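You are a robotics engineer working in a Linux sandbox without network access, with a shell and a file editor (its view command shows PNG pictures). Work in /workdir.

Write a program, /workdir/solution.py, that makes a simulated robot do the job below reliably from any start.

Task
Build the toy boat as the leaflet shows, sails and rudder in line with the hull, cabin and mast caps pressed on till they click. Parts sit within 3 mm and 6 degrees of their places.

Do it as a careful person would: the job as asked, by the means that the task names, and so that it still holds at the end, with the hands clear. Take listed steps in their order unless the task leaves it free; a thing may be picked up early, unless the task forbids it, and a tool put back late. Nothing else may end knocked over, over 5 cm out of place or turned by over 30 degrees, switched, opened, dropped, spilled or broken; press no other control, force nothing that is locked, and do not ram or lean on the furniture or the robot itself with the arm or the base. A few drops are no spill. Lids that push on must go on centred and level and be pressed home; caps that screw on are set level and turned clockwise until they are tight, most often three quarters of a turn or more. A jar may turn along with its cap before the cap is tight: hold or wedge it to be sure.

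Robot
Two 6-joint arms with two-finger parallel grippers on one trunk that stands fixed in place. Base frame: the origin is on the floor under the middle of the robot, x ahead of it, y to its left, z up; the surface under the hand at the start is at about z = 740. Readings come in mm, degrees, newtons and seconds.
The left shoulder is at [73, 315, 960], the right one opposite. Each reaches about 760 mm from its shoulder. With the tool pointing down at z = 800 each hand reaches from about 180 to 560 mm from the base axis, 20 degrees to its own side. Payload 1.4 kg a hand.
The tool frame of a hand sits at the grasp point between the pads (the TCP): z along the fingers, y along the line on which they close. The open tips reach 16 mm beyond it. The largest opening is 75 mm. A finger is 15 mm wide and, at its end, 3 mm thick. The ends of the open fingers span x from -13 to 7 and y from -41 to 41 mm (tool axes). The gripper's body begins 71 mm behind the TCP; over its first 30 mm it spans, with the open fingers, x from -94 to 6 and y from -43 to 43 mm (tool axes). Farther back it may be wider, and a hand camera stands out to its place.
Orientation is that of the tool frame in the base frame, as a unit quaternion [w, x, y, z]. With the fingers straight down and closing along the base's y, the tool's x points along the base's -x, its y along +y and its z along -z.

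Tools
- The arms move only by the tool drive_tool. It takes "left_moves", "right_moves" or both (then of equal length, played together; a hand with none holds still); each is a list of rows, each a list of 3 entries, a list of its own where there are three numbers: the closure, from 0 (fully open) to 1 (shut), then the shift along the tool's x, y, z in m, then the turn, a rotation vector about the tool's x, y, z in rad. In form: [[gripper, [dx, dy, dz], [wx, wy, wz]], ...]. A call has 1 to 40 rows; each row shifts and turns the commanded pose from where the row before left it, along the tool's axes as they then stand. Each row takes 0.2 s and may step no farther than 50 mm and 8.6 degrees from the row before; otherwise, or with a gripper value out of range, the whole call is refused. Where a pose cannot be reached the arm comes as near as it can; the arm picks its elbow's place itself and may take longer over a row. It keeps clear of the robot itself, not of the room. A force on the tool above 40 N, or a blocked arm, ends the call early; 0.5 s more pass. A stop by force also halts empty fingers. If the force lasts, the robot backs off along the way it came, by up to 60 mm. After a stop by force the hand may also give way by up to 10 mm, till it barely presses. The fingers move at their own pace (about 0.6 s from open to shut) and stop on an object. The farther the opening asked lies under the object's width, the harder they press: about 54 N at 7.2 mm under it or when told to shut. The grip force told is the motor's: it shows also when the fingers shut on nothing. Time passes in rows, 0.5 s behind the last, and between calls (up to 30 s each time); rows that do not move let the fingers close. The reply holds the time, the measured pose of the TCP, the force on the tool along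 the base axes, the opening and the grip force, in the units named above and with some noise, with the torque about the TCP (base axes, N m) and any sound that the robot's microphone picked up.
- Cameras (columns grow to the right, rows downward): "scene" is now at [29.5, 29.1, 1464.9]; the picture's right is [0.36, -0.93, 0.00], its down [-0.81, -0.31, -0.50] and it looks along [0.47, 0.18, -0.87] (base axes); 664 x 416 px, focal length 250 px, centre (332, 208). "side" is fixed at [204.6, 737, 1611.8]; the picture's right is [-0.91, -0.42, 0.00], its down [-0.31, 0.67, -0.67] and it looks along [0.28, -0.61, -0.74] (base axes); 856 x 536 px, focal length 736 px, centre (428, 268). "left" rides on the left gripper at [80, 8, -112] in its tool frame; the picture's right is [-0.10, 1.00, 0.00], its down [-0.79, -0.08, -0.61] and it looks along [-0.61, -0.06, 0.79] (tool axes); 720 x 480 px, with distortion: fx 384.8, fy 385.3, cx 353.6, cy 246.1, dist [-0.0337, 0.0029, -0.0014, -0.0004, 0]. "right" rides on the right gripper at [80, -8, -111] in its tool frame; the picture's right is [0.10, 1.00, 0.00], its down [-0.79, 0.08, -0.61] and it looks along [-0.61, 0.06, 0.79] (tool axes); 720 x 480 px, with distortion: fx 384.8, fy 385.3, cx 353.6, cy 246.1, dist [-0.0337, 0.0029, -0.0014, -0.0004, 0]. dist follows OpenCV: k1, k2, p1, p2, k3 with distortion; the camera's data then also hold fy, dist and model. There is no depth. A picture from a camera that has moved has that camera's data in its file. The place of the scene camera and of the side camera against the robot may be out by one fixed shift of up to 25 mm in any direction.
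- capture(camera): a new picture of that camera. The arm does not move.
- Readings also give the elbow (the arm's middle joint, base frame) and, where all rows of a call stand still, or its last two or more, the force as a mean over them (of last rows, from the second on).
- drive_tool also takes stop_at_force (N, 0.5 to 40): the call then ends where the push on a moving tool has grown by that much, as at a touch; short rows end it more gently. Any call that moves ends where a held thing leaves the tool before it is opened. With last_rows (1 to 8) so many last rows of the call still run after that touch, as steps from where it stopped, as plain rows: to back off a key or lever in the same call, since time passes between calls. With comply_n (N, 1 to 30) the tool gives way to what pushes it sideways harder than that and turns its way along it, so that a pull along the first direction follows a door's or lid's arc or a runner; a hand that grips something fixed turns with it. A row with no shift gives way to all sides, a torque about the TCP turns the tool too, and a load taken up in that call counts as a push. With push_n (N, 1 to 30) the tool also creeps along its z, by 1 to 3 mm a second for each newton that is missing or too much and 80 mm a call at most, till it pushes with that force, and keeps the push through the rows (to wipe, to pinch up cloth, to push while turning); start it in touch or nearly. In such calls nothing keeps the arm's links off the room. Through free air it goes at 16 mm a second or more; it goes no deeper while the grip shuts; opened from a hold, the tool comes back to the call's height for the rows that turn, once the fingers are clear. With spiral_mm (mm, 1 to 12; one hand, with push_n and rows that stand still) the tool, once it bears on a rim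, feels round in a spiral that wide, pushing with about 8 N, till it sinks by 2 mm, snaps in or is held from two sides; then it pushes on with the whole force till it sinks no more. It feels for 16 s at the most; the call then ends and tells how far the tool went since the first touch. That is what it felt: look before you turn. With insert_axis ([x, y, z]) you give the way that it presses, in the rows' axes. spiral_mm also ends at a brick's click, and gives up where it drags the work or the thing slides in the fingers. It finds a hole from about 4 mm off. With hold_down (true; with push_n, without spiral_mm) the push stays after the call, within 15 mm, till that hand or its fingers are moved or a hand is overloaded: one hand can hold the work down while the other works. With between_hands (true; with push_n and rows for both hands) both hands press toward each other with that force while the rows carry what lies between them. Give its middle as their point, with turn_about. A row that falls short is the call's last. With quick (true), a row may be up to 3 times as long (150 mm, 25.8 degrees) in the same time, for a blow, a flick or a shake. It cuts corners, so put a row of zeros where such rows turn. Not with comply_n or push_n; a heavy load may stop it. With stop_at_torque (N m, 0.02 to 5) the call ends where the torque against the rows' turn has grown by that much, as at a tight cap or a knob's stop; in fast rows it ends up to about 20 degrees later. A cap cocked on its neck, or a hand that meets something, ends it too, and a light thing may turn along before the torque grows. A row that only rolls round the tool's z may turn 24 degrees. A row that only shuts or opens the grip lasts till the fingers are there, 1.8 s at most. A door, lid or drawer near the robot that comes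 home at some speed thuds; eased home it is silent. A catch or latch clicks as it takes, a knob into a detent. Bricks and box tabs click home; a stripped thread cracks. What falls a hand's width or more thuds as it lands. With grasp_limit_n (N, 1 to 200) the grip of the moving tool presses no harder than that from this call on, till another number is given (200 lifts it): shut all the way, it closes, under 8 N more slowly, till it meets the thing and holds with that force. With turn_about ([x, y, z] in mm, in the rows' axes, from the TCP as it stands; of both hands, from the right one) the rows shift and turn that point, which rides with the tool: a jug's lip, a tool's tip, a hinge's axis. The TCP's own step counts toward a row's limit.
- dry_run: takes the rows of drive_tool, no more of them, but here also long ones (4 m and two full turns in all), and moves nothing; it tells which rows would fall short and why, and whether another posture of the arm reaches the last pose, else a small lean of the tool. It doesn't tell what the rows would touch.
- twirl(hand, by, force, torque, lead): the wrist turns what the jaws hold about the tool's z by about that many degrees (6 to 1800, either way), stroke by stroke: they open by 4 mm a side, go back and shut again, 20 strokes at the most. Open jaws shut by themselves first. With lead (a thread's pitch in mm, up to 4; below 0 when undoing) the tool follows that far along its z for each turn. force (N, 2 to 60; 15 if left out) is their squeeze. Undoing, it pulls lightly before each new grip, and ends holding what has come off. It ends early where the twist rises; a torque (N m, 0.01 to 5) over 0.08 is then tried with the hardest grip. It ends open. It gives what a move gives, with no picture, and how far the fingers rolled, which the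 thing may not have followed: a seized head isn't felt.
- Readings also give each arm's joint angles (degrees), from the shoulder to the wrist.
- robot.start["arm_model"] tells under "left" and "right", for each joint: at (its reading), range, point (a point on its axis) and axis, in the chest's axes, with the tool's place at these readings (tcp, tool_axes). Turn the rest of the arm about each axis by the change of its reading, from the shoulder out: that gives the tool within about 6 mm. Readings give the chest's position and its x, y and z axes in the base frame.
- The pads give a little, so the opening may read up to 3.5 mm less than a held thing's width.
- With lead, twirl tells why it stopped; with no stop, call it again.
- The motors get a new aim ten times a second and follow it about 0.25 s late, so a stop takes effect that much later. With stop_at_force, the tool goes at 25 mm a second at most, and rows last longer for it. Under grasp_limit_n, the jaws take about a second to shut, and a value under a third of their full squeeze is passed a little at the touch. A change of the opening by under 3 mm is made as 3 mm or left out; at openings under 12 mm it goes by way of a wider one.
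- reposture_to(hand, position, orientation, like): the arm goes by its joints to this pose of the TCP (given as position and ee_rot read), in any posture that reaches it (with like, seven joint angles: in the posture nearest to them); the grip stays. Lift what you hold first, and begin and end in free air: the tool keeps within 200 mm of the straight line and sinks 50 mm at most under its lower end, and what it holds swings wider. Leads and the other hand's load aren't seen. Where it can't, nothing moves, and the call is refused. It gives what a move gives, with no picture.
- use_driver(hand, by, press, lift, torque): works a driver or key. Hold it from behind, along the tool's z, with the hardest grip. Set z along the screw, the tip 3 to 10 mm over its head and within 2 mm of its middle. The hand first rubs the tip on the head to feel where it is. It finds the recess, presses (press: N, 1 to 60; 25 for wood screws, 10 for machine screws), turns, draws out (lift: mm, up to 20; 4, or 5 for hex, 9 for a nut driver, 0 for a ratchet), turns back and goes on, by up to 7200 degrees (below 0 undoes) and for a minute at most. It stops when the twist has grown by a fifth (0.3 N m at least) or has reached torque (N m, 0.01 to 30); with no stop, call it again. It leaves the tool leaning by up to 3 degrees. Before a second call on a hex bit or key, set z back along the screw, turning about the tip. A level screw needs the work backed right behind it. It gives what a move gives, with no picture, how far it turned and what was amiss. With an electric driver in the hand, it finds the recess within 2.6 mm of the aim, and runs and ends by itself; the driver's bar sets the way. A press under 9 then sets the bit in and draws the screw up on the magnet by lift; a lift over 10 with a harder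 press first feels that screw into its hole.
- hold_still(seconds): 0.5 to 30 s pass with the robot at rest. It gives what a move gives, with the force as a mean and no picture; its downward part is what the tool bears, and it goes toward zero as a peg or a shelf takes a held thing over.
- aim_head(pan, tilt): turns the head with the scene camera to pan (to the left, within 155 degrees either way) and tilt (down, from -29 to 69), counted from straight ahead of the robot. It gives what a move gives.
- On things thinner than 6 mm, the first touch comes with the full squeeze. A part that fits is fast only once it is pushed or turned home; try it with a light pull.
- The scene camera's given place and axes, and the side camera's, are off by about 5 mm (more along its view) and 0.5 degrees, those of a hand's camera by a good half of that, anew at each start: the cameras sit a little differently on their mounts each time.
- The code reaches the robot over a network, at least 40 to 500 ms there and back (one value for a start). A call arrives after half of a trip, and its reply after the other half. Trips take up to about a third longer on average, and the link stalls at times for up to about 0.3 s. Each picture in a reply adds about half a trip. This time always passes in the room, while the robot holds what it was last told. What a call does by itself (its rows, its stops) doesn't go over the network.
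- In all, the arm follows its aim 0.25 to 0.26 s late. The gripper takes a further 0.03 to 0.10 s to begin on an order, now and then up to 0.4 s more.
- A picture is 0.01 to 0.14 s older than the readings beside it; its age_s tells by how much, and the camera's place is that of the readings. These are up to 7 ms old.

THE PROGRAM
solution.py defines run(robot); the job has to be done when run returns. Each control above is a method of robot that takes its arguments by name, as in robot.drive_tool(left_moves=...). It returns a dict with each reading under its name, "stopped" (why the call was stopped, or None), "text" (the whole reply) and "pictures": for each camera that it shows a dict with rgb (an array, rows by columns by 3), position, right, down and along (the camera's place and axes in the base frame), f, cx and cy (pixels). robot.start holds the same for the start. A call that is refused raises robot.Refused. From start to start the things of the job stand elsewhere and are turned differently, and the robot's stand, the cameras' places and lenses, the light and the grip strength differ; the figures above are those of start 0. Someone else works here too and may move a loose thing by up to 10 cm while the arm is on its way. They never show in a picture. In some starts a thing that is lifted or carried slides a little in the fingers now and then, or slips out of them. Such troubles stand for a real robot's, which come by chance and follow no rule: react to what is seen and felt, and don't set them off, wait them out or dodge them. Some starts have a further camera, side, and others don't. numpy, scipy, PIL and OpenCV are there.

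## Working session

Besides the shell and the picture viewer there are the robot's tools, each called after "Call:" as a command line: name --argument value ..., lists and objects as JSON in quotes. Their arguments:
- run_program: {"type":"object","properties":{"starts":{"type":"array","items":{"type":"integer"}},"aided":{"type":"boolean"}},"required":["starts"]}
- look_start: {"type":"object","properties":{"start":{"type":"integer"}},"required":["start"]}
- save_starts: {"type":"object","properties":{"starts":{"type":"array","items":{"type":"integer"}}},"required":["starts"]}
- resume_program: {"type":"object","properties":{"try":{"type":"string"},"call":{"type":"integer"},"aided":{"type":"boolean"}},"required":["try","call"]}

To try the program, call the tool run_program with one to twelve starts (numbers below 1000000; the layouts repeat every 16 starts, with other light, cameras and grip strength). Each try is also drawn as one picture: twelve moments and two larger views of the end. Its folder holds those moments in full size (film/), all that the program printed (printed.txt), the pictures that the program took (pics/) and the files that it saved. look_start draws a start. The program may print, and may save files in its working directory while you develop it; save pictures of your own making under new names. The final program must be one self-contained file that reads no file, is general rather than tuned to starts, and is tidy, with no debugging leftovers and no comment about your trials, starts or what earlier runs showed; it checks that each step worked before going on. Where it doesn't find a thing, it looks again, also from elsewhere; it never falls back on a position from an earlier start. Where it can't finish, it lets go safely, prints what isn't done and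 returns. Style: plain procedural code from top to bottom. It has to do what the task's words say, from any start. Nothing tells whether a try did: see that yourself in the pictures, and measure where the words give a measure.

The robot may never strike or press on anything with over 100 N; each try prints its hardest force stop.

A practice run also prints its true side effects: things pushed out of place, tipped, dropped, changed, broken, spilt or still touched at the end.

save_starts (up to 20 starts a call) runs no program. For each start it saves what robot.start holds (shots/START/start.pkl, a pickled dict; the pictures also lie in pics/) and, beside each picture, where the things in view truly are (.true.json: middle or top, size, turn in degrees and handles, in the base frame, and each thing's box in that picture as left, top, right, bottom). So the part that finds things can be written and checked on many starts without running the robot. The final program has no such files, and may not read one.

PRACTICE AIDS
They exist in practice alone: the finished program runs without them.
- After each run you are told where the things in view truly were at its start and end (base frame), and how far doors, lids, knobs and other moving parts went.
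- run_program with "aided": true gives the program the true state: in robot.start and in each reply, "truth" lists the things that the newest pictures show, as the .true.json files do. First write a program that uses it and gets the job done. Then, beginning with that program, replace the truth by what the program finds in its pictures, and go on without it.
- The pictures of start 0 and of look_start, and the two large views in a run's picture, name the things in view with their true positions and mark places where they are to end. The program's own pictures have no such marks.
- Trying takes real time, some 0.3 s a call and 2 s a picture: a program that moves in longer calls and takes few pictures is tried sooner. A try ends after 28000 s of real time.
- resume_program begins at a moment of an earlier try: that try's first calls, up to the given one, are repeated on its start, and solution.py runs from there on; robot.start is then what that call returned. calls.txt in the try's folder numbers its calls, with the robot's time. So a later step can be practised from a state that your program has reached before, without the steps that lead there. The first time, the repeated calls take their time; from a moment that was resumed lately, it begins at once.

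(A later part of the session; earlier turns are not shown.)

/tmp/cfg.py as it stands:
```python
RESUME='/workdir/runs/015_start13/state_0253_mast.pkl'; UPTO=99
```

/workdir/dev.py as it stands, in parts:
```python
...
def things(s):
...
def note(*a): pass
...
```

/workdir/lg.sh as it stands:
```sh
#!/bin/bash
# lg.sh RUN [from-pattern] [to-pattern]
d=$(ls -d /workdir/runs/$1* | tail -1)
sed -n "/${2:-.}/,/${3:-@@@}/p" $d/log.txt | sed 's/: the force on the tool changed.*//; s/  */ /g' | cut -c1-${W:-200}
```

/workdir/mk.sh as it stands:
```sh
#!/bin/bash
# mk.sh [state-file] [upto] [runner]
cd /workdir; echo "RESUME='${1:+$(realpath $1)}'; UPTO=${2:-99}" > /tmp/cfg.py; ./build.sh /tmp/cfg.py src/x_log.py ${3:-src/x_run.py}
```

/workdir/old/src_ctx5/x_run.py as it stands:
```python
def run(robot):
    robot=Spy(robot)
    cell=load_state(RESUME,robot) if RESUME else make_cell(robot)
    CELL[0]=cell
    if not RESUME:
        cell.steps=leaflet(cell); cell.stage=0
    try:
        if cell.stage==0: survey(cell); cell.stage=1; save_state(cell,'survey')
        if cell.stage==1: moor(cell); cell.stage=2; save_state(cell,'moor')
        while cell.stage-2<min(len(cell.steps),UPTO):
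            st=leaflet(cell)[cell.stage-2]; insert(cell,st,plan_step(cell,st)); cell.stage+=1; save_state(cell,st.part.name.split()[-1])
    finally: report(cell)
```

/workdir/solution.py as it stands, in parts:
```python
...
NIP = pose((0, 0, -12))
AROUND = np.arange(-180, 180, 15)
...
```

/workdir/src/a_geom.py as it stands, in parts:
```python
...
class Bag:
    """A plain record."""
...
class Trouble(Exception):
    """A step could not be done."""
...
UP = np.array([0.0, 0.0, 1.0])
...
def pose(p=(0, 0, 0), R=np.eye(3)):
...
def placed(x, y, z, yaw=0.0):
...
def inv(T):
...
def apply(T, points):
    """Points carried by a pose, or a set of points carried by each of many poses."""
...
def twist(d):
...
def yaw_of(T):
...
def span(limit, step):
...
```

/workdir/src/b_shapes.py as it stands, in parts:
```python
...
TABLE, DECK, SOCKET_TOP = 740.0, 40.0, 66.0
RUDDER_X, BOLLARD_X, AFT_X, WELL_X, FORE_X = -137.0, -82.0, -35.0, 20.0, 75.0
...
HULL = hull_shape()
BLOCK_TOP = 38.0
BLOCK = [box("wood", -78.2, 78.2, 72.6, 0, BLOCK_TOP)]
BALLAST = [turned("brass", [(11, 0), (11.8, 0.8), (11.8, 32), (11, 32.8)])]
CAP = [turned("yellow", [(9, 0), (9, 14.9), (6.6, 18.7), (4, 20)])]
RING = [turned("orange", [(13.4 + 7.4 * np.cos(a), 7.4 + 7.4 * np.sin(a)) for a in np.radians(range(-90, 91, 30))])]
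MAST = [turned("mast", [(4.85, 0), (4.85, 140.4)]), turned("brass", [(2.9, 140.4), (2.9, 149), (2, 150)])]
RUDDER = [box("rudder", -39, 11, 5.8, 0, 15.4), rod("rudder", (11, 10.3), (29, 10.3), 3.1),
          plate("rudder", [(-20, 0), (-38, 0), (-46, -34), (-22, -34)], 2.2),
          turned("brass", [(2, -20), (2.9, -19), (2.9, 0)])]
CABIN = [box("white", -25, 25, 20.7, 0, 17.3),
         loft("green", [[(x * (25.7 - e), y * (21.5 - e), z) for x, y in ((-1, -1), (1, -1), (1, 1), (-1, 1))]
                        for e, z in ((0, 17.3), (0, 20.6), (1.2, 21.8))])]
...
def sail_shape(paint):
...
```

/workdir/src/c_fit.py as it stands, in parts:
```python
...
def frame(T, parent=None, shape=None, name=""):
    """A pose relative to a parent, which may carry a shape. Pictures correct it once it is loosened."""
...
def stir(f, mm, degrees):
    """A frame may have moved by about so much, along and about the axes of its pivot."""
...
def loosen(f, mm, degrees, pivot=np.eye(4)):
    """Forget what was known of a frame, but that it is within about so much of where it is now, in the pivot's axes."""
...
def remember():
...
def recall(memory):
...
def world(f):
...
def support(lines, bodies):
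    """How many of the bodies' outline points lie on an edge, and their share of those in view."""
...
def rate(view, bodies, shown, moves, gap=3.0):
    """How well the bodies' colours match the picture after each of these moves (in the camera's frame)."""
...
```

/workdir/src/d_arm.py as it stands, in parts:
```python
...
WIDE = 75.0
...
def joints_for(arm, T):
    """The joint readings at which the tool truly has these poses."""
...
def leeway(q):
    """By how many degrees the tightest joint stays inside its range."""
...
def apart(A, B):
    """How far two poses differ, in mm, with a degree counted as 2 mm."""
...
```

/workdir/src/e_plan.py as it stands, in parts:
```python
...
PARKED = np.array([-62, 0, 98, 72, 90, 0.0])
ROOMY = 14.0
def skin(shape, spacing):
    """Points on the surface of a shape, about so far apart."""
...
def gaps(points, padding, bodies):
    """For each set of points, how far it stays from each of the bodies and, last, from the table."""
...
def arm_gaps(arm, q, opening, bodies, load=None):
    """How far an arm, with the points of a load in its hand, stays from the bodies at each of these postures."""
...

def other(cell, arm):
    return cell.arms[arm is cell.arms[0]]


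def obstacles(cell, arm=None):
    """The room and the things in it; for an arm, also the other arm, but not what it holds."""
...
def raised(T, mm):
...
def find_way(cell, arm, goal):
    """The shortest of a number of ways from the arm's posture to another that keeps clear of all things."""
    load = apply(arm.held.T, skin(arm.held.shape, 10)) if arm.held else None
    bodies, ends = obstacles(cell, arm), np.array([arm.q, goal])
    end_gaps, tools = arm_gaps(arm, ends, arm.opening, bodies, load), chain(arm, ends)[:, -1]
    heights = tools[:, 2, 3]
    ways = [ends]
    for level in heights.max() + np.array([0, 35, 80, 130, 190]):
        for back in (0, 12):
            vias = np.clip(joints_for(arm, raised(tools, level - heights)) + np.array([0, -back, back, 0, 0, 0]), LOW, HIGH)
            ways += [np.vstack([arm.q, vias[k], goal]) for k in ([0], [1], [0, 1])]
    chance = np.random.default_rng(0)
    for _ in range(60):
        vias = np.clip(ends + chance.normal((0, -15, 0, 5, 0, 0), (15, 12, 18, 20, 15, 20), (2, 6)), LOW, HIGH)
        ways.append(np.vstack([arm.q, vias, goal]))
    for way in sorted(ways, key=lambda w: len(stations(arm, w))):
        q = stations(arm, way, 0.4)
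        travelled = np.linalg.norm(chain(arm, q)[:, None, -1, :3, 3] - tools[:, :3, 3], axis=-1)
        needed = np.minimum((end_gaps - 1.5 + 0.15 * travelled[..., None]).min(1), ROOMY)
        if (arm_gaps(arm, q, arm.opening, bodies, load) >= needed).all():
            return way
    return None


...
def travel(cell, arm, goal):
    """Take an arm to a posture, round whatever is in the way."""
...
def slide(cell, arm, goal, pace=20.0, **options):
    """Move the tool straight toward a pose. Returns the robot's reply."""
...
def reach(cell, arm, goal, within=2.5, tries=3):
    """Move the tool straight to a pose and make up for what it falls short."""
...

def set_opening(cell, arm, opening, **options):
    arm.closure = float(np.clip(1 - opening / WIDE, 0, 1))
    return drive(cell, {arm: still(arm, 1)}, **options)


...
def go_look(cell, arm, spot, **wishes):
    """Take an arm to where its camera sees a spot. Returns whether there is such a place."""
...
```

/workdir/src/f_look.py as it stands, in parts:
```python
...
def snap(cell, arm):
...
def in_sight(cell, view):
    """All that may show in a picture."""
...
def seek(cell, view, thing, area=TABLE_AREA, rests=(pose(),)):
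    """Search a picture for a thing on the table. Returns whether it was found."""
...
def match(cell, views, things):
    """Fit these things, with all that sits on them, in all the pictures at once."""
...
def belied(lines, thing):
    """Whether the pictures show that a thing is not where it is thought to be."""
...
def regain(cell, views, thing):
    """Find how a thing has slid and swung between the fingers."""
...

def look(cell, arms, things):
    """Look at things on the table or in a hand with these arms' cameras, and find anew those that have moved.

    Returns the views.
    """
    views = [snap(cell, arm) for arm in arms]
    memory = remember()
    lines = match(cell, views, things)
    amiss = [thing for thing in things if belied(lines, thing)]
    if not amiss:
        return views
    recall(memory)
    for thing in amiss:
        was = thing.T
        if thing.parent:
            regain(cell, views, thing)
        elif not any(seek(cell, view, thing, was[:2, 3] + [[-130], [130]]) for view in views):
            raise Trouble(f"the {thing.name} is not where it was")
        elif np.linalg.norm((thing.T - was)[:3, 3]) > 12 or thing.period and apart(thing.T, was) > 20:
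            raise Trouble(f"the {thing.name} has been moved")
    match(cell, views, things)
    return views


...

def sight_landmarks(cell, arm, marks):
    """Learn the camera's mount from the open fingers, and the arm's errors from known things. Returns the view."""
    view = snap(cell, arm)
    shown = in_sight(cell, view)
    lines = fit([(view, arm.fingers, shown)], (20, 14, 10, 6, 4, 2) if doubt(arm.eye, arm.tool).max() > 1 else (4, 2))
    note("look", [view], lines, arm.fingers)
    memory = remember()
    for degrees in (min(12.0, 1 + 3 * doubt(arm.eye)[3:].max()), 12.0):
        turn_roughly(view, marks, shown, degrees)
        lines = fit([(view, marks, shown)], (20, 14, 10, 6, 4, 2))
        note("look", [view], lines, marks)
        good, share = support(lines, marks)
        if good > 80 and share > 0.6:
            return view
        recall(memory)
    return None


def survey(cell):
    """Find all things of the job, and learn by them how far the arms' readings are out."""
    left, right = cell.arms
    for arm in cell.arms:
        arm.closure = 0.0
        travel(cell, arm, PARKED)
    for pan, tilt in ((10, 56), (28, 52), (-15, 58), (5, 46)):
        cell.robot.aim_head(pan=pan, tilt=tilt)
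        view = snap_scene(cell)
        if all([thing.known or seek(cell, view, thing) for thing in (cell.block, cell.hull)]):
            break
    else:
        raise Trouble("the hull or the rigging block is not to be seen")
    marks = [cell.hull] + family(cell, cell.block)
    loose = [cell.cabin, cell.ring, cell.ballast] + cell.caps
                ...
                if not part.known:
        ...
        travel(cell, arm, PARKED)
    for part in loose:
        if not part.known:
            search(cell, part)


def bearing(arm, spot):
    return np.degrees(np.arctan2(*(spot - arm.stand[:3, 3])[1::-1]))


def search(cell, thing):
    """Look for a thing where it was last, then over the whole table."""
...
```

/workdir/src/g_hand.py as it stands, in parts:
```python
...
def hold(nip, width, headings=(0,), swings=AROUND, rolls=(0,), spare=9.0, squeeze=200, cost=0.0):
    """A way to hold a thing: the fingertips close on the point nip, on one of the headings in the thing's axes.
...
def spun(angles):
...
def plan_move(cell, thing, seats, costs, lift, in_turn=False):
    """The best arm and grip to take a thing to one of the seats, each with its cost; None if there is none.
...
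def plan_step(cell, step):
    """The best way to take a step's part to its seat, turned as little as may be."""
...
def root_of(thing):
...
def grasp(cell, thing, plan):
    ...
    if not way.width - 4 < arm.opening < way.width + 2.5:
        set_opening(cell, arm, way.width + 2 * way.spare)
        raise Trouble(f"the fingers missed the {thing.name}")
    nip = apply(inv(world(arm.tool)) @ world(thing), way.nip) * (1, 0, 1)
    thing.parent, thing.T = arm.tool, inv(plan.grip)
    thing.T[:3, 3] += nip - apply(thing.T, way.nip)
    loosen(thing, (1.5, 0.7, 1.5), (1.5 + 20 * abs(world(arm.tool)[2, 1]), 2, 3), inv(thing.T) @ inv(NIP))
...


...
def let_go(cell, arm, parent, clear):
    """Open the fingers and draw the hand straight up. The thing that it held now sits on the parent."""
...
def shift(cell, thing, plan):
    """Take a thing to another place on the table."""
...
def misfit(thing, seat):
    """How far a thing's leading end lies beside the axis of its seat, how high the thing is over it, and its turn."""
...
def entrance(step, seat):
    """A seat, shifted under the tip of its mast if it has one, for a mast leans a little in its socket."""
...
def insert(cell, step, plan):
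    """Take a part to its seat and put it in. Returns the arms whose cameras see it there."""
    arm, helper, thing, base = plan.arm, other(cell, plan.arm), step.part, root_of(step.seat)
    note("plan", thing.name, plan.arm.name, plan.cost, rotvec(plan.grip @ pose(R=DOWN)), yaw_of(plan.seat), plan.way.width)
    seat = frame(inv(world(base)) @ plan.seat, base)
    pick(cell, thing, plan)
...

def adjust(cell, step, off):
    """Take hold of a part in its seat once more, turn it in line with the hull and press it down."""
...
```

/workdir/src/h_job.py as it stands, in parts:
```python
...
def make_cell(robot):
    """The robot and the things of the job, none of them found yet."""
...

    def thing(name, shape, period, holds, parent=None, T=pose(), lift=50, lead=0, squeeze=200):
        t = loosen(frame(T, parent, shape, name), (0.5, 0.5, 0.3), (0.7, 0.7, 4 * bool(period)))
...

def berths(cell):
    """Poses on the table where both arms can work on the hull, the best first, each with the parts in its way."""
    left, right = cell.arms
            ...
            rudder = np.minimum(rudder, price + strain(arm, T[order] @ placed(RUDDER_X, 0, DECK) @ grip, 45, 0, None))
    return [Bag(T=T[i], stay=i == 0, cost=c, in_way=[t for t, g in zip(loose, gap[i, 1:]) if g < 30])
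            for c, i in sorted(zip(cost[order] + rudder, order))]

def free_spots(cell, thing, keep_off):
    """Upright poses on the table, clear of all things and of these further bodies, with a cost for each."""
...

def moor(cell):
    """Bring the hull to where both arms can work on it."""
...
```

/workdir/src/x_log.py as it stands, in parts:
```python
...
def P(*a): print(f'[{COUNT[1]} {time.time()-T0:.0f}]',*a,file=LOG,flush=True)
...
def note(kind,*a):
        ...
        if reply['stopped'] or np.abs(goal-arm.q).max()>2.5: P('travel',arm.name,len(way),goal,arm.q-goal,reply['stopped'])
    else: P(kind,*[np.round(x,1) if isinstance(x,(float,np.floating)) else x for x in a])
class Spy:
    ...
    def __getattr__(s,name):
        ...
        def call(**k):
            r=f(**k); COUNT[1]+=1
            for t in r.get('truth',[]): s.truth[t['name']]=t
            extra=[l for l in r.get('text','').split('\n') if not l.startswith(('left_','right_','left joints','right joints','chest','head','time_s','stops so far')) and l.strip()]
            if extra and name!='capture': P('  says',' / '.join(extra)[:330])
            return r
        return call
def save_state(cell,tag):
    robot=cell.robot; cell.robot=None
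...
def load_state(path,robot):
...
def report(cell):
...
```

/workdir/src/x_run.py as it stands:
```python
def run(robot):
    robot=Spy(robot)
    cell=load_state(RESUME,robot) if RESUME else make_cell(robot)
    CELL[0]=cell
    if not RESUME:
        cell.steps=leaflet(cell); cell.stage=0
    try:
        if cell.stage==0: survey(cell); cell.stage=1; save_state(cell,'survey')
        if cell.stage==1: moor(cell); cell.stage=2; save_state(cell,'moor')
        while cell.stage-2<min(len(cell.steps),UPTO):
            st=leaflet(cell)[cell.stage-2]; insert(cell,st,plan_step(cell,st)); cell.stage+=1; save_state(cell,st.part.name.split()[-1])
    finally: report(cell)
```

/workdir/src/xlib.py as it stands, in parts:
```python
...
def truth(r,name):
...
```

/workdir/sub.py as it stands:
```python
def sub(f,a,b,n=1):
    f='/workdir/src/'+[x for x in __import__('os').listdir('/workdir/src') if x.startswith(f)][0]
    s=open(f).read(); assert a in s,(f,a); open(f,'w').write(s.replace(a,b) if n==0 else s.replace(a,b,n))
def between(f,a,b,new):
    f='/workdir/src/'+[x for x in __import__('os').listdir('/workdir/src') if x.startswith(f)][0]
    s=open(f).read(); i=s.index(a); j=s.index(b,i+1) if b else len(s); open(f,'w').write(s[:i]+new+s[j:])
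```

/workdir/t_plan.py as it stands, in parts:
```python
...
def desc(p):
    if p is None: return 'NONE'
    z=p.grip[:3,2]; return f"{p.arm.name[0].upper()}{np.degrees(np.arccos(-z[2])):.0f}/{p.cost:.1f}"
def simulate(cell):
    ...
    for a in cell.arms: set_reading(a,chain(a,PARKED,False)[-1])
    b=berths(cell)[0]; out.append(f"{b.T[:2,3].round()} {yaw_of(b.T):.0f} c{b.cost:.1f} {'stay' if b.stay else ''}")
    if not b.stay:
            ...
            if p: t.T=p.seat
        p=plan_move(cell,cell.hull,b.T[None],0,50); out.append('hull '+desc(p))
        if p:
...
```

```bash
cd /workdir && cat > /tmp/e.py <<'P'
import sys; sys.path.insert(0,'/workdir')
from sub import *
between('f_','def look(','def sight_landmarks(','''def study(cell, views, things):
    """Fit things on the table or in a hand, and find anew those that have moved. Returns the outlines."""
    memory = remember()
    lines = match(cell, views, things)
    amiss = [thing for thing in things if belied(lines, thing)]
    if not amiss:
        return lines
    recall(memory)
    for thing in amiss:
        was = thing.T
        if thing.parent:
            regain(cell, views, thing)
        elif not any(seek(cell, view, thing, was[:2, 3] + [[-130], [130]], [resting(was)]) for view in views):
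            raise Trouble(f"the {thing.name} is not where it was")
        elif np.linalg.norm((thing.T - was)[:3, 3]) > 12 or thing.period and apart(thing.T, was) > 20:
            raise Trouble(f"the {thing.name} has been moved")
    return match(cell, views, things)


def resting(T):
    """The way in which a thing at this pose rests on the table."""
    level = T[:2, :3][:, np.abs(T[2, :3]).argmin()]
    return placed(0, 0, -TABLE, -np.degrees(np.arctan2(level[1], level[0]))) @ placed(*-T[:2, 3], 0) @ T


def look(cell, arms, things):
    return study(cell, [snap(cell, arm) for arm in arms], things)


def seen_on(cell, arms, thing, base, poses):
    """Whether these arms' cameras show a thing at one of these poses on another thing. If so, it is noted there."""
    views, memory, was = [snap(cell, arm) for arm in arms], remember(), (thing.parent, thing.known)
    thing.parent, thing.known, scores = base, True, []
    for thing.T in poses:
        scores.append(sum(rate(view, [thing], in_sight(cell, view), pose()[None])[0] for view in views))
    thing.T = poses[np.argmax(scores)]
    loosen(thing, (1.2, 1.2, 1.5), (1.2, 1.2, 4 * bool(thing.period)))
    good, share = support(study(cell, views, [base]), [thing])
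    note("seen on", thing.name, base.name, good, "%.2f" % share)
    if good >= 12 and share > 0.6:
        return True
    recall(memory)
    thing.parent, thing.known = was
    return False


def look_round(cell, spot):
    """Take one arm after the other to places from which it sees a spot, and name it there."""
    for swing in (0, 50, -50):
        for arm in sorted(cell.arms, key=lambda a: np.linalg.norm(spot - a.stand[:3, 3])):
            travel(cell, other(cell, arm), PARKED)
            if go_look(cell, arm, spot, heading=bearing(arm, spot) + swing):
                yield arm
                break


def lose(thing):
    """Note that a thing is no longer where it was thought to be."""
    thing.parent, thing.T, thing.known = None, world(thing), False


''')
sub('e_','''    load = apply(arm.held.T, skin(arm.held.shape, 10)) if arm.held else None
    bodies, ends = obstacles(cell, arm), np.array([arm.q, goal])
    end_gaps, tools = arm_gaps(arm, ends, arm.opening, bodies, load), chain''','''    load, opening = load_of(arm), max(arm.opening, WIDE * (1 - arm.closure))
    bodies, ends = obstacles(cell, arm), np.array([arm.q, goal])
    end_gaps, tools = arm_gaps(arm, ends, opening, bodies, load), chain''')
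sub('e_','if (arm_gaps(arm, q, arm.opening, bodies, load) >= needed)','if (arm_gaps(arm, q, opening, bodies, load) >= needed)')
sub('e_','def other(cell','''def load_of(arm):
    return apply(arm.held.T, skin(arm.held.shape, 10)) if arm.held else None


def other(cell''')
sub('e_','def set_opening(','''def back_off(cell):
    """Draw the hands straight up till they and what they hold are clear of all things."""
    for arm in cell.arms:
        tools = raised(world(arm.tool), np.arange(0, 160, 10))
        q = joints_for(arm, tools)
        gap = arm_gaps(arm, q, arm.opening, obstacles(cell, arm), load_of(arm)).min(1)
        enough = np.r_[(gap[:-1] > ROOMY) | (leeway(q[1:]) < -3), True].argmax()
        if enough:
            slide(cell, arm, tools[enough], pace=8)


def set_opening(''')
sub('g_','''        set_opening(cell, arm, way.width + 2 * way.spare)
        raise''','''        set_opening(cell, arm, way.width + 2 * way.spare)
        reach(cell, arm, raised(world(arm.tool), thing.lift), 5)
        if not thing.parent or thing.parent is cell.block:
            lose(thing)
        raise''')
sub('g_','''    """Take a part to its seat and put it in. Returns the arms whose cameras see it there."""
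''','''    """Take a part to its seat and put it in. Returns the arms whose cameras see it there."""
    if plan is None:
        raise Trouble(f"the {step.part.name} is out of reach")
''')
between('h_','    def thing(','def berths(','''    def thing(name, shape, period, holds, rests=(pose(),), home=None, lift=50, lead=0):
        t = frame(pose() if home is None else home, None if home is None else cell.block, shape, name)
        t.known, t.period, t.holds, t.rests, t.home, t.lift, t.lead = False, period, holds, rests, home, lift, lead
        cell.things.append(loosen(t, (0.5, 0.5, 0.3), (0.7, 0.7, 4 * bool(period))))
        return t

    cell.hull = thing("hull", HULL, 360, [hold((AFT_X, 0, 53), 20, AROUND, [0])])
    cell.block = thing("rigging block", BLOCK, 360, [])
    cell.ballast = thing("ballast", BALLAST, 0, [hold((0, 0, 27.5), 23.6)])
    cell.cabin = thing("cabin", CABIN, 180, [hold((0, 0, 11), 43, (0, 180), (-12, 0, 12), spare=14),
                                             hold((0, 0, 11), 51.4, (90, 270), (-12, 0, 12), spare=12, cost=0.5)])
    cell.ring = thing("life ring", RING, 0, [hold((0, 0, 8.8), 41.6)])
    cell.caps = [thing("mast cap", CAP, 0, [hold((0, 0, 11), 18)]) for _ in range(2)]
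    cell.masts = [thing("mast", MAST, 0, [hold((0, 0, 105), 9.7)], home=placed(x, -47.5, 12)) for x in (15, -45)]
    by_tube = hold((0, 0, 94), 16.2, np.add.outer((0, 180), span(28, 14)).ravel(), [0], spare=7)
    cell.sails = [thing(paint + " sail", sail_shape(paint), 360, [by_tube], home=twist((19.7, y, BLOCK_TOP, 0, -1.3, 0)), lift=55)
                  for paint, y in (("red", 52.6), ("white", 2.7))]
    by_head = [hold((-5, 0, 9.5), 11.2, (0, 180), span(12, 12), spare=10),
               hold((-5, 0, 9.5), 11.2, (0, 180), (-24, 24), spare=24),
               hold((-30, 0, 12.5), 11.8, [180], span(12, 12), (-19, -13, -7, 7, 13, 19), spare=17, squeeze=9, cost=3)]
    cell.rudder = thing("rudder", RUDDER, 360, by_head, home=placed(64.3, 52.6, BLOCK_TOP, 180), lead=20)
    return cell


def make_step(part, seat, mouth, turns=AROUND, mast=None, click=False, clear=50):
    """A part with its seat, the height over the seat at which it enters, and the turns with which it may be put in."""
    return Bag(part=part, seat=seat, mouth=mouth, turns=turns, mast=mast, click=click, clear=clear, fast=False)


def leaflet(cell):
    """The steps, in the leaflet's order."""

    def at(x, z):
        return frame(placed(x, 0, z), cell.hull)

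    rigs = list(zip((FORE_X, AFT_X), cell.masts, cell.sails, cell.caps))
    steps = [make_step(cell.ballast, at(WELL_X, DECK - 18), 18),
             make_step(cell.cabin, at(WELL_X, DECK), 5.5, (0, 180), click=True),
             make_step(cell.rudder, at(RUDDER_X, DECK), 20, span(24, 12)), make_step(cell.ring, at(BOLLARD_X, DECK), 18)]
    steps += [make_step(mast, at(x, DECK), 26, clear=65) for x, mast, _, _ in rigs]
    steps += [make_step(sail, at(x, SOCKET_TOP), 115, span(90, 15), mast) for x, mast, sail, _ in rigs]
    return steps + [make_step(cap, at(x, DECK + 140.4), 9.6, mast=mast, click=True) for x, mast, _, cap in rigs]


def in_rack(cell, part):
    """The step that would put a part back on the rigging block."""
    return make_step(part, frame(part.home, cell.block), part.lift - 20, span(12, 12) if part.period else AROUND, clear=65)


''')
sub('h_','def berths(cell):\n    """Poses on the table where both arms can work on the hull, the best first, each with the parts in its way."""',
 'def best_berth(cell):\n    """The best pose on the table for both arms to work on the hull."""')
between('h_','    return [Bag(T=T[i], stay','def free_spots','''    return T[order[np.argmin(cost[order] + rudder)]]


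''')
between('h_','def moor(',None,'''def put_aside(cell, part, keep_off=()):
    """Put a part back on the rigging block, or stand it on a free spot of the table."""
    if part.home is None:
        shift(cell, part, plan_move(cell, part, *free_spots(cell, part, list(keep_off)), part.lift))
    else:
        step = in_rack(cell, part)
        insert(cell, step, plan_step(cell, step))


def find_lost(cell, things):
    for thing in things:
        if not thing.known:
            search(cell, thing)


def moor(cell):
    """Bring the hull to where both arms can work on it, moving parts that lie there."""
    loose = [cell.cabin, cell.ring, cell.ballast] + cell.caps
    find_lost(cell, [cell.block, cell.hull] + loose)
    if not any(arm.held for arm in cell.arms):
        cell.berth = frame(best_berth(cell), None, HULL)
    note("berth", cell.berth.T[:2, 3], yaw_of(cell.berth.T))
    if apart(world(cell.hull), cell.berth.T) < 1:
        return
    for part in sorted(loose, key=lambda t: t.parent is None):
        in_way = gaps(apply(world(part), skin(part.shape, 10))[None], 0, [cell.berth])[0, 0] < 28
        if part.parent is not cell.hull and (part.parent or in_way):
            put_aside(cell, part, [cell.berth])
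    shift(cell, cell.hull, plan_move(cell, cell.hull, cell.berth.T[None], 0, cell.hull.lift))


def sits(cell, step, arms=()):
    """Whether a part is seen in its seat: by these arms from where they are, or else from other sides."""
    part, base = step.part, root_of(step.seat)
    T = step.seat.T @ (entrance(step, step.seat).T if step.click else pose())
    T = T @ spun(yaw_of(inv(world(step.seat)) @ world(part)) * bool(arms))
    heights = np.array([0, 0.5, 1]) * step.mouth if step.click else np.zeros(1)
    stir(base, (0.5, 0.5, 0), (0, 0, 0.3))
    if arms and seen_on(cell, arms, part, base, [T]):
        return True
    poses = [raised(T, height) @ spun(yaw) for height in heights for yaw in (range(0, 360, 6) if part.period == 360 else [0])]
    for arm in look_round(cell, apply(world(step.seat), (0, 0, max(s.v[:, 2].max() for s in part.shape) - 5))):
        stir(base, (3, 3, 0), (0, 0, 1.5))
        if seen_on(cell, [arm], part, base, poses):
            return True
    return False


def find_part(cell, step):
    """Find a part that was lost: in its seat or its rack if it was last over one of them, or else on the table."""
    part = step.part
    for place in [step] + [in_rack(cell, part) for _ in range(part.home is not None)]:
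        if np.linalg.norm((world(place.seat) - part.T)[:2, 3]) < 25 and sits(cell, place):
            return
    search(cell, part)


def fit_part(cell, step):
    """Do one step of the leaflet, or what is left of it, and see that the part sits as it should."""
    part, arms = step.part, ()
    find_lost(cell, [cell.hull, cell.block])
    if not part.known:
        find_part(cell, step)
    if part.parent is not cell.hull:
        plan = plan_step(cell, step)
        if plan is None and part.parent is not cell.block:
            put_aside(cell, part)
        if plan is None and apart(cell.hull.T, cell.berth.T) > 30:
            moor(cell)
        arms = insert(cell, step, plan or plan_step(cell, step))
    for tried in range(5):
        if not sits(cell, step, arms):
            lose(part)
            raise Trouble(f"the {part.name} is not in its seat")
        off = misfit(part, step.seat)
        note("result", part.name, off.aside, off.height, off.tilt, off.turn, step.fast)
        down = off.height < 2.2 if step.fast or not step.click else tried and off.height < 0.8
        if down and (abs(off.turn) < 2.5 or part.period != 360):
            return
        arms = adjust(cell, step, off)
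    raise Trouble(f"the {part.name} does not sit right")


def review(cell, steps):
    """Look the whole boat over, and do again what has come undone."""
    find_lost(cell, [cell.hull])
    spot = world(cell.hull)[:3, 3] + 100 * UP
    arms = [arm for arm in cell.arms if go_look(cell, arm, spot, distances=(330, 400, 470), heading=bearing(arm, spot))]
    stir(cell.hull, (3, 3, 0), (0, 0, 1.5))
    for step in steps:
        stir(step.part, 0.3, (0.3, 0.3, 4 * (step.part.period == 360)))
    lines = look(cell, arms, [cell.hull])
    for step in steps:
        note("review", step.part.name, support(lines, [step.part]), misfit(step.part, step.seat).turn)
        if belied(lines, step.part) or abs(misfit(step.part, step.seat).turn) > 3:
            persist(cell, fit_part, step)


def persist(cell, task, *details, tries=7):
    """Try a task till it works, backing off after each trouble."""
    for tried in range(tries):
        try:
            if tried:
                back_off(cell)
            return task(cell, *details)
        except (Trouble, cell.robot.Refused) as trouble:
            note("TROUBLE", str(trouble), cell)
            reason = str(trouble)
    raise Trouble(reason)


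def empty_hands(cell):
    """Set down what a hand still holds: in a proper place, or else on what lies below it."""
    for arm in cell.arms:
        try:
            if arm.held:
                back_off(cell)
                put_aside(cell, arm.held)
        except Trouble:
            if arm.held:
                slide(cell, arm, raised(world(arm.tool), TABLE - world(arm.tool)[2, 3]), pace=5, stop_at_force=9)
                let_go(cell, arm, None, 60)


def park(cell):
    for arm in cell.arms:
        travel(cell, arm, PARKED)


def run(robot):
    cell = make_cell(robot)
    steps = leaflet(cell)
    tasks = [("finding the parts", survey), ("setting the hull ready", moor)]
    tasks += [(f"fitting the {step.part.name}", fit_part, step) for step in steps]
    tasks += [("looking the boat over", review, steps), ("drawing the hands back", park)]
    for done, (_, *task) in enumerate(tasks):
        try:
            persist(cell, *task)
        except Trouble as trouble:
            print(f"Stopped: {trouble}. Not done: {', '.join(name for name, *_ in tasks[done:])}.")
            break
    else:
        print("The boat is built.")
        return
    for task in (empty_hands, park):
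        try:
            persist(cell, task, tries=2)
        except Trouble as trouble:
            print(f"Also: {trouble}.")
''')
sub('f_','''    left, right = cell.arms
    for arm in cell.arms:
        arm.closure = 0.0''','''    left, right = cell.arms
    for arm in cell.arms:
        arm.closure = 0.0''')
sub('f_','''    for part in loose:
        if not part.known:
            search(cell, part)


def bearing''','''

def bearing''')
sub('x_log','''    else: P(kind''','''    elif kind=='in hand':
        thing,arm,mm=a
        if mm>1: P('in hand',apply(NIP@thing.T,arm.way.nip),np.round(np.degrees(np.arctan2(*-thing.T[[0,2],2])),1),np.round(np.degrees(np.arcsin(thing.T[1,2])),1))
    elif kind=='TROUBLE':
        P('TROUBLE',a[0]); print('TROUBLE',COUNT[1],a[0]); save_state(a[1],'trouble')
    else: P(kind''')
open('/workdir/src/x_run.py','w').write('''def run(robot):
    robot=Spy(robot)
    cell=load_state(RESUME,robot) if RESUME else make_cell(robot)
    if not RESUME:
        cell.steps=leaflet(cell); cell.stage=0
    else:
        back_off(cell)
    steps=cell.steps
    tasks=[('survey',survey),('moor',moor)]+[(st.part.name.split()[-1],fit_part,st) for st in steps]+[('review',review,steps),('park',park)]
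    try:
        while cell.stage-2<UPTO and cell.stage<len(tasks):
            name,*task=tasks[cell.stage]; persist(cell,*task); cell.stage+=1; save_state(cell,name)
        print('DONE',cell.stage,COUNT[1])
    except Trouble as t:
        print('FAILED',name,t); P('FAILED',name,t)
        for task in (empty_hands,park): persist(cell,task,tries=2)
    finally: report(cell)
''')
P
python /tmp/e.py; python - <<'P'
s=open('/workdir/t_plan.py').read()
i=s.index("    b=berths"); j=s.index("        p=plan_move(cell,cell.hull")
s=s[:i]+'''    b=frame(best_berth(cell),None,HULL); b.stay=apart(b.T,cell.hull.T)<1; out.append(f"{b.T[:2,3].round()} {yaw_of(b.T):.0f} {'stay' if b.stay else ''}")
    if not b.stay:
        for t in [t for t in [cell.cabin,cell.ring,cell.ballast]+cell.caps if gaps(apply(world(t),skin(t.shape,10))[None],0,[b])[0,0]<28]:
            p=plan_move(cell,t,*free_spots(cell,t,[frame(b.T,None,HULL)]),t.lift); out.append('away '+t.name+' '+desc(p))
            if p: t.T=p.seat
'''+s[j:]
s=s.replace('''/{p.cost:.1f}"''','''/{p.cost:.1f}"+(f"r{np.degrees(np.arcsin(p.tool[2,1])):.0f}" if abs(p.tool[2,1])>.05 else '')''')
open('/workdir/t_plan.py','w').write(s)
P
(python t_plan.py 0 2 4 6 > /tmp/a.txt 2>&1 & python t_plan.py 8 9 11 12 > /tmp/b.txt 2>&1; wait; cat /tmp/a.txt /tmp/b.txt)
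```

```text
0 34s [310.  60.] -105  | hull L20/0.7 | way2 z53 | ball R10/1.5 | cabi R10/1.1 | rudd L0/3.5t0 | ring L36/4.5 | mast L28/0.6 | mast L28/0.6 | sail L28/1.3t0 | sail L28/1.2t0 | cap L28/0.9 | cap L42/1.5
2 34s [350.  80.] -60  | hull R42/1.6 | way4 z84 | ball L10/1.5 | cabi R20/1.2 | rudd L0/4.2t-24 | ring R0/2.3 | mast L28/0.6 | mast L28/0.6 | sail L42/10.9t-75 | sail L28/10.4t-75 | cap R28/0.8 | cap R28/0.9
4 34s [310.  60.] -90  | away ballast R20/1.7 | hull L28/1.0 | way2 z52 | ball R10/1.5 | cabi R20/1.1 | rudd L10/10.7r19t0 | ring R20/2.5 | mast L28/0.6 | mast L28/0.6 | sail L36/1.3t0 | sail L28/1.1t0 | cap R20/0.8 | cap R28/0.9
6 29s [310.  40.] -75  | away ballast R20/2.8 | hull R10/2.5 | way2 z50 | ball R10/1.5 | cabi R20/1.1 | rudd L0/3.6t-24 | ring R10/2.1 | mast L28/0.6 | mast L20/0.6 | sail L28/1.9t-0 | sail L20/1.5t-0 | cap R28/0.8 | cap R28/0.9
8 63s [310.  20.] -105  | hull R60/3.2 | way3 z200 | ball L20/1.8 | cabi R10/1.0 | rudd L10/7.4r13t0 | ring L0/1.9 | mast L28/0.6 | mast L28/0.6 | sail L28/1.2t0 | sail L28/1.1t0 | cap R20/0.8 | cap L20/0.9
9 36s [310.   0.] -75  | away mast cap R20/2.4 | hull R28/0.8 | way3 z88 | ball L10/1.5 | cabi R20/1.0 | rudd L0/3.9t-24 | ring R0/2.4 | mast L28/0.7 | mast L20/0.6 | sail L28/1.6t-0 | sail L28/1.4t-0 | cap L47/1.9 | cap R20/0.8
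11 26s [310.  40.] -90  | hull L20/0.7 | way2 z50 | ball L10/1.5 | cabi R28/1.8 | rudd L0/7.2r13t0 | ring L20/2.6 | mast L28/0.6 | mast L28/0.6 | sail L42/1.8t0 | sail L28/1.3t0 | cap L28/0.8 | cap L28/0.9
12 17s [310.   0.] -75  | away ballast R20/2.0 | hull L36/1.5 | way4 z85 | ball R10/1.5 | cabi R28/1.4 | rudd L28/3.9t-0 | ring L0/1.8 | mast L28/0.6 | mast L28/0.6 | sail L36/14.7t-90 | sail L20/1.9t-0 | cap R20/0.8 | cap L28/0.8
```

```bash
cd /workdir && cat > /tmp/e.py <<'P'
import sys; sys.path.insert(0,'/workdir')
from sub import *
sub('x_log','''            for t in r.get('truth',[]): s.truth[t['name']]=t
''','''            for t in r.get('truth',[]):
                c=np.array(t['centre']); old=s.truth.setdefault(t['name'],[])
                if t['name'] not in ('leaflet',) and all(np.linalg.norm(c-o)>12 for o in old):
                    if COUNT[1]>18 and not any(a.held and a.held.name.split()[-1] in t['name'] for a in CELL[0].arms): P('  truth',t['name'],c,t['yaw'],t['tilt'])
                    old.append(c)
''')
sub('x_run','''    if not RESUME:
''','''    CELL[0]=cell
    if not RESUME:
''')
P
python /tmp/e.py; ./mk.sh
```

```text
(no output)
```

Call:
run_program --starts '[4,2,8,11]' --aided true

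```text
start 4: the program ran to its end; ended at 217 s after 117 calls; force stops 0; side effects: none; picture: runs/017_start4/film.png
truly, at the start (base frame, mm): boat hull middle [579.0, -14.0, 773.0], turned 7.0 degrees; ballast weight middle [334.0, -126.0, 756.0], turned -1.0 degrees; life ring middle [568.0, -459.0, 747.0], turned 172.0 degrees; rudder middle [606.0, 127.0, 769.0], turned 106.0 degrees; mast middle [478.0, 212.0, 827.0], turned -74.0 degrees; white sail middle [532.0, 204.0, 831.0], turned -74.0 degrees; mast middle [494.0, 154.0, 827.0], turned -74.0 degrees; red sail middle [580.0, 218.0, 831.0], turned -74.0 degrees; boat cabin middle [552.0, -189.0, 751.0], turned 0.0 degrees; mast cap middle [445.0, -159.0, 750.0], turned -64.0 degrees; mast cap middle [537.0, -360.0, 750.0], turned -171.0 degrees; rigging block middle [536.0, 182.0, 777.0], turned -74.0 degrees
truly, at the end (base frame, mm): boat hull middle [316.0, 39.0, 773.0], turned -105.0 degrees; ballast weight middle [311.0, 20.0, 779.0], turned 101.0 degrees; life ring middle [568.0, -459.0, 747.0], turned 172.0 degrees; rudder middle [607.0, 126.0, 769.0], turned 113.0 degrees; mast middle [478.0, 212.0, 827.0], turned -74.0 degrees; white sail middle [532.0, 204.0, 831.0], turned -74.0 degrees; mast middle [494.0, 154.0, 827.0], turned -74.0 degrees; red sail middle [580.0, 218.0, 831.0], turned -74.0 degrees; boat cabin middle [311.0, 19.0, 791.0], turned 75.0 degrees; mast cap middle [445.0, -159.0, 750.0], turned -64.0 degrees; mast cap middle [537.0, -360.0, 750.0], turned -171.0 degrees
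TROUBLE 114 the rudder slipped from the fingers
TROUBLE 116 the rudder is out of reach
TROUBLE 116 the rudder is out of reach
TROUBLE 116 the rudder is out of reach
TROUBLE 116 the rudder is out of reach
TROUBLE 116 the rudder is out of reach
TROUBLE 116 the rudder is out of reach
FAILED rudder the rudder is out of reach

start 2: the program ran to its end; ended at 1180 s after 1105 calls; force stops 0; side effects: none; picture: runs/017_start2/film.png
truly, at the start (base frame, mm): boat hull middle [530.0, 24.0, 773.0], turned 146.0 degrees; ballast weight middle [323.0, -77.0, 756.0], turned -56.0 degrees; life ring middle [311.0, -247.0, 747.0], turned -121.0 degrees; rudder middle [547.0, 207.0, 769.0], turned 58.0 degrees; mast middle [524.0, 360.0, 827.0], turned -122.0 degrees; white sail middle [555.0, 315.0, 831.0], turned -122.0 degrees; mast middle [492.0, 309.0, 827.0], turned -122.0 degrees; red sail middle [597.0, 288.0, 831.0], turned -122.0 degrees; boat cabin middle [506.0, -249.0, 751.0], turned 126.0 degrees; mast cap middle [566.0, -255.0, 750.0], turned 94.0 degrees; mast cap middle [516.0, -131.0, 750.0], turned 157.0 degrees; rigging block middle [540.0, 297.0, 777.0], turned -122.0 degrees
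truly, at the end (base frame, mm): boat hull middle [287.0, 78.0, 773.0], turned -105.0 degrees; ballast weight middle [282.0, 58.0, 779.0], turned -99.0 degrees; life ring middle [309.0, 158.0, 787.0], turned -138.0 degrees; rudder middle [326.0, 218.0, 771.0], turned -106.0 degrees; mast middle [296.0, 112.0, 855.0], turned 167.0 degrees; white sail middle [555.0, 315.0, 831.0], turned -122.0 degrees; mast middle [267.0, 6.0, 855.0], turned -169.0 degrees; red sail middle [597.0, 288.0, 831.0], turned -122.0 degrees; boat cabin middle [282.0, 59.0, 791.0], turned -106.0 degrees; mast cap middle [566.0, -255.0, 750.0], turned 94.0 degrees; mast cap middle [516.0, -131.0, 750.0], turned 157.0 degrees
TROUBLE 385 the red sail does not go in
TROUBLE 487 the red sail does not go in
TROUBLE 589 the red sail does not go in
TROUBLE 691 the red sail does not go in
TROUBLE 793 the red sail does not go in
TROUBLE 895 the red sail does not go in
TROUBLE 997 the red sail does not go in
FAILED sail the red sail does not go in

start 8: the program ran to its end; ended at 62 s after 18 calls; force stops 0; side effects: none; picture: runs/017_start8/film.png
truly, at the start (base frame, mm): boat hull middle [609.0, 38.0, 773.0], turned 100.0 degrees; ballast weight middle [488.0, 9.0, 756.0], turned -76.0 degrees; life ring middle [465.0, 207.0, 747.0], turned -139.0 degrees; rudder middle [593.0, 338.0, 769.0], turned 130.0 degrees; mast middle [441.0, 364.0, 827.0], turned -50.0 degrees; white sail middle [494.0, 379.0, 831.0], turned -50.0 degrees; mast middle [480.0, 318.0, 827.0], turned -50.0 degrees; red sail middle [532.0, 411.0, 831.0], turned -50.0 degrees; boat cabin middle [401.0, -224.0, 751.0], turned 29.0 degrees; mast cap middle [544.0, -323.0, 750.0], turned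 79.0 degrees; mast cap middle [435.0, 64.0, 750.0], turned 177.0 degrees; rigging block middle [507.0, 360.0, 777.0], turned -50.0 degrees
truly, at the end (base frame, mm): boat hull middle [609.0, 38.0, 773.0], turned 100.0 degrees; ballast weight middle [488.0, 9.0, 756.0], turned -76.0 degrees; life ring middle [465.0, 207.0, 747.0], turned -139.0 degrees; rudder middle [593.0, 338.0, 769.0], turned 130.0 degrees; mast middle [441.0, 364.0, 827.0], turned -50.0 degrees; white sail middle [494.0, 379.0, 831.0], turned -50.0 degrees; mast middle [480.0, 318.0, 827.0], turned -50.0 degrees; red sail middle [532.0, 411.0, 831.0], turned -50.0 degrees; boat cabin middle [401.0, -224.0, 751.0], turned 29.0 degrees; mast cap middle [544.0, -323.0, 750.0], turned 79.0 degrees; mast cap middle [435.0, 64.0, 750.0], turned 177.0 degrees; rigging block middle [507.0, 360.0, 777.0], turned -50.0 degrees
TROUBLE 18 the hull is out of reach
TROUBLE 18 the hull is out of reach
TROUBLE 18 the hull is out of reach
TROUBLE 18 the hull is out of reach
TROUBLE 18 the hull is out of reach
TROUBLE 18 the hull is out of reach
TROUBLE 18 the hull is out of reach
FAILED moor the hull is out of reach

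start 11: the program ran to its end; ended at 979 s after 557 calls; force stops 0; side effects: none; picture: runs/017_start11/film.png
truly, at the start (base frame, mm): boat hull middle [333.0, 219.0, 773.0], turned -98.0 degrees; ballast weight middle [460.0, 44.0, 756.0], turned -54.0 degrees; life ring middle [563.0, 70.0, 747.0], turned -76.0 degrees; rudder middle [556.0, 530.0, 769.0], turned 123.0 degrees; mast middle [408.0, 575.0, 827.0], turned -57.0 degrees; white sail middle [462.0, 584.0, 831.0], turned -57.0 degrees; mast middle [440.0, 525.0, 827.0], turned -57.0 degrees; red sail middle [504.0, 611.0, 831.0], turned -57.0 degrees; boat cabin middle [587.0, -86.0, 751.0], turned 81.0 degrees; mast cap middle [501.0, 161.0, 750.0], turned -44.0 degrees; mast cap middle [430.0, -38.0, 750.0], turned -164.0 degrees; rigging block middle [472.0, 563.0, 777.0], turned -57.0 degrees
truly, at the end (base frame, mm): boat hull middle [306.0, 26.0, 773.0], turned -117.0 degrees; ballast weight middle [297.0, 8.0, 779.0], turned -124.0 degrees; life ring middle [344.0, 98.0, 788.0], turned -165.0 degrees; rudder middle [374.0, 154.0, 771.0], turned -138.0 degrees; mast middle [322.0, 58.0, 855.0], turned 171.0 degrees; white sail middle [462.0, 584.0, 831.0], turned -57.0 degrees; mast middle [273.0, -41.0, 855.0], turned -170.0 degrees; red sail middle [368.0, -48.0, 765.0], turned -126.0 degrees; boat cabin middle [297.0, 8.0, 791.0], turned 62.0 degrees; mast cap middle [501.0, 161.0, 750.0], turned -44.0 degrees; mast cap middle [430.0, -38.0, 750.0], turned -164.0 degrees; rigging block middle [472.0, 563.0, 777.0], turned -57.0 degrees
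TROUBLE 28 the hull slipped from the fingers
TROUBLE 364 the hull is not where it was
TROUBLE 424 the hull is not where it was
TROUBLE 468 the hull is not where it was
TROUBLE 480 the red sail is not in its seat
TROUBLE 525 the red sail is not to be seen
TROUBLE 546 the red sail is not where it was
TROUBLE 556 the red sail is not where it was
FAILED sail the red sail is not where it was
```

```bash
cd /workdir; ls runs | tail -5; ./lg.sh 017_start4 'state cabin' | grep -v 'look v' | head -50; echo; ./lg.sh 017_start8 | grep -v 'look v' | head -30
```

```text
016_start13
017_start11
017_start2
017_start4
017_start8
[105 202] == state cabin
[105 202] plan rudder left 10.5 [ 15.7 -0. 179.3] -105.1 11.8
[112 213] at grip rudder [ 0. -0.8 -0.3 0.1 0. -0.1]
[113 216] gripped 13.6 11.8
[114 218] says stopped in row 7 (left hand): the held thing left the tool; the commanded pose is now the measured one
[114 218] TROUBLE the rudder slipped from the fingers
[114 218] == state trouble
[116 222] seen on rudder rigging block 27.0 0.75
[116 223] TROUBLE the rudder is out of reach
[116 223] == state trouble
[116 224] TROUBLE the rudder is out of reach
[116 224] == state trouble
[116 225] TROUBLE the rudder is out of reach
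[116 225] == state trouble
[116 227] TROUBLE the rudder is out of reach
[116 227] == state trouble
[116 228] TROUBLE the rudder is out of reach
[116 228] == state trouble
[116 229] TROUBLE the rudder is out of reach
[116 229] == state trouble
[116 229] FAILED rudder the rudder is out of reach
[117 235] hull True [309.3 38.6 740. ] -105.1 0.1 [1.9 1.8 0.2 0.1 0.1 0.3]
[117 235] rigging block True [531.2 184.3 739.9] -73.9 0.1 [2. 2.1 0.2 0.1 0.1 0.3]
[117 235] ballast True [304.3 19.5 762.2] 60.0 0.2 [2. 1.8 0.5 1. 1.1 0.3]
[117 235] cabin True [304.1 19.2 780.4] 74.7 0.5 [1.9 1.8 0.3 0.4 0.3 0.4]
[117 235] life ring True [ 562.6 -458.4 740. ] 0.3 0.0 [2.4 2.1 0.2 0.1 0.1 7. ]
[117 235] mast cap True [ 441.6 -158.9 740. ] 1.5 0.0 [1.7 1.7 0.2 0.1 0.1 7.2]
[117 235] mast cap True [ 532.4 -360.5 740. ] 0.2 0.0 [2.1 1.9 0.2 0.1 0.1 7.8]
[117 235] mast True [489.6 156.7 751.6] -73.9 0.1 [2. 2.1 0.3 0.2 0.1 0.3]
[117 235] mast True [472.9 214.2 751.9] -73.9 0.1 [2. 2.2 0.3 0.2 0.1 0.3]
[117 235] red sail True [586.9 179.9 778.5] -74.0 1.3 [2.2 2.1 0.2 0.2 0.1 0.5]
[117 235] white sail True [539.4 166.6 778.1] -73.6 1.3 [2.1 2.1 0.2 0.2 0.1 0.4]
[117 235] rudder True [599.4 136.7 777.7] 111.3 0.9 [2.4 2.1 1. 0.8 1.1 1.6]
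[117 235] left [-7.4 2.6 1.7 0.1 -0.1 -0. ] [ 0. 0.2 -0.1 -0.3 0.4 3.1] [-0.6 0.5 3. -0.3 0.1 -0.1] [1.7 1.9 1.9 0.3 0.4 0.3]
[117 235] right [-8.3 -2.1 0.1 -0.4 -0.6 -0.1] [-0.1 0.3 0.2 -0.9 -1.3 0.1] [-0.3 0. -4. 0.1 0. -0.1] [3.6 2.8 2.3 0.4 0.4 0.2]

[4 16] seek rigging block 0.77 152 0.97 [500.1 374.7 740. ] -50
[4 22] seek hull 0.86 104 0.97 [602.7 52.1 740. ] 100
[4 23] seek hull 0.71 75 0.70 [609.5 8.3 740. ] -80
[6 32] seek life ring 0.83 46 0.96 [459.6 218.5 740. ] 0
[6 33] seek mast cap 0.72 22 1.00 [430. 75.6 740. ] 0
[6 33] seek mast cap 0.73 6 1.00 [428.9 76.9 740. ] 0
[8 38] seek ballast 0.59 38 1.00 [483.2 20.3 740. ] 1
[10 43] seek cabin 0.71 87 0.97 [ 395.4 -215.6 740. ] 29
[10 43] seek cabin 0.62 48 0.59 [ 393.2 -220.3 740. ] 119
[10 43] seek mast cap 0.81 16 1.00 [ 539.3 -314.3 740. ] 0
[10 43] seek mast cap 0.53 2 1.00 [482.1 22.9 740. ] 0
[18 63] == state survey
[18 64] berth [310. 60.] -90.0
[18 64] TROUBLE the hull is out of reach
[18 64] == state trouble
[18 65] berth [310. 60.] -90.0
[18 65] TROUBLE the hull is out of reach
[18 65] == state trouble
[18 66] berth [310. 60.] -90.0
[18 66] TROUBLE the hull is out of reach
[18 66] == state trouble
[18 67] berth [310. 60.] -90.0
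[18 67] TROUBLE the hull is out of reach
[18 67] == state trouble
[18 68] berth [310. 60.] -90.0
[18 68] TROUBLE the hull is out of reach
[18 68] == state trouble
[18 69] berth [310. 60.] -90.0
[18 69] TROUBLE the hull is out of reach
[18 69] == state trouble
```

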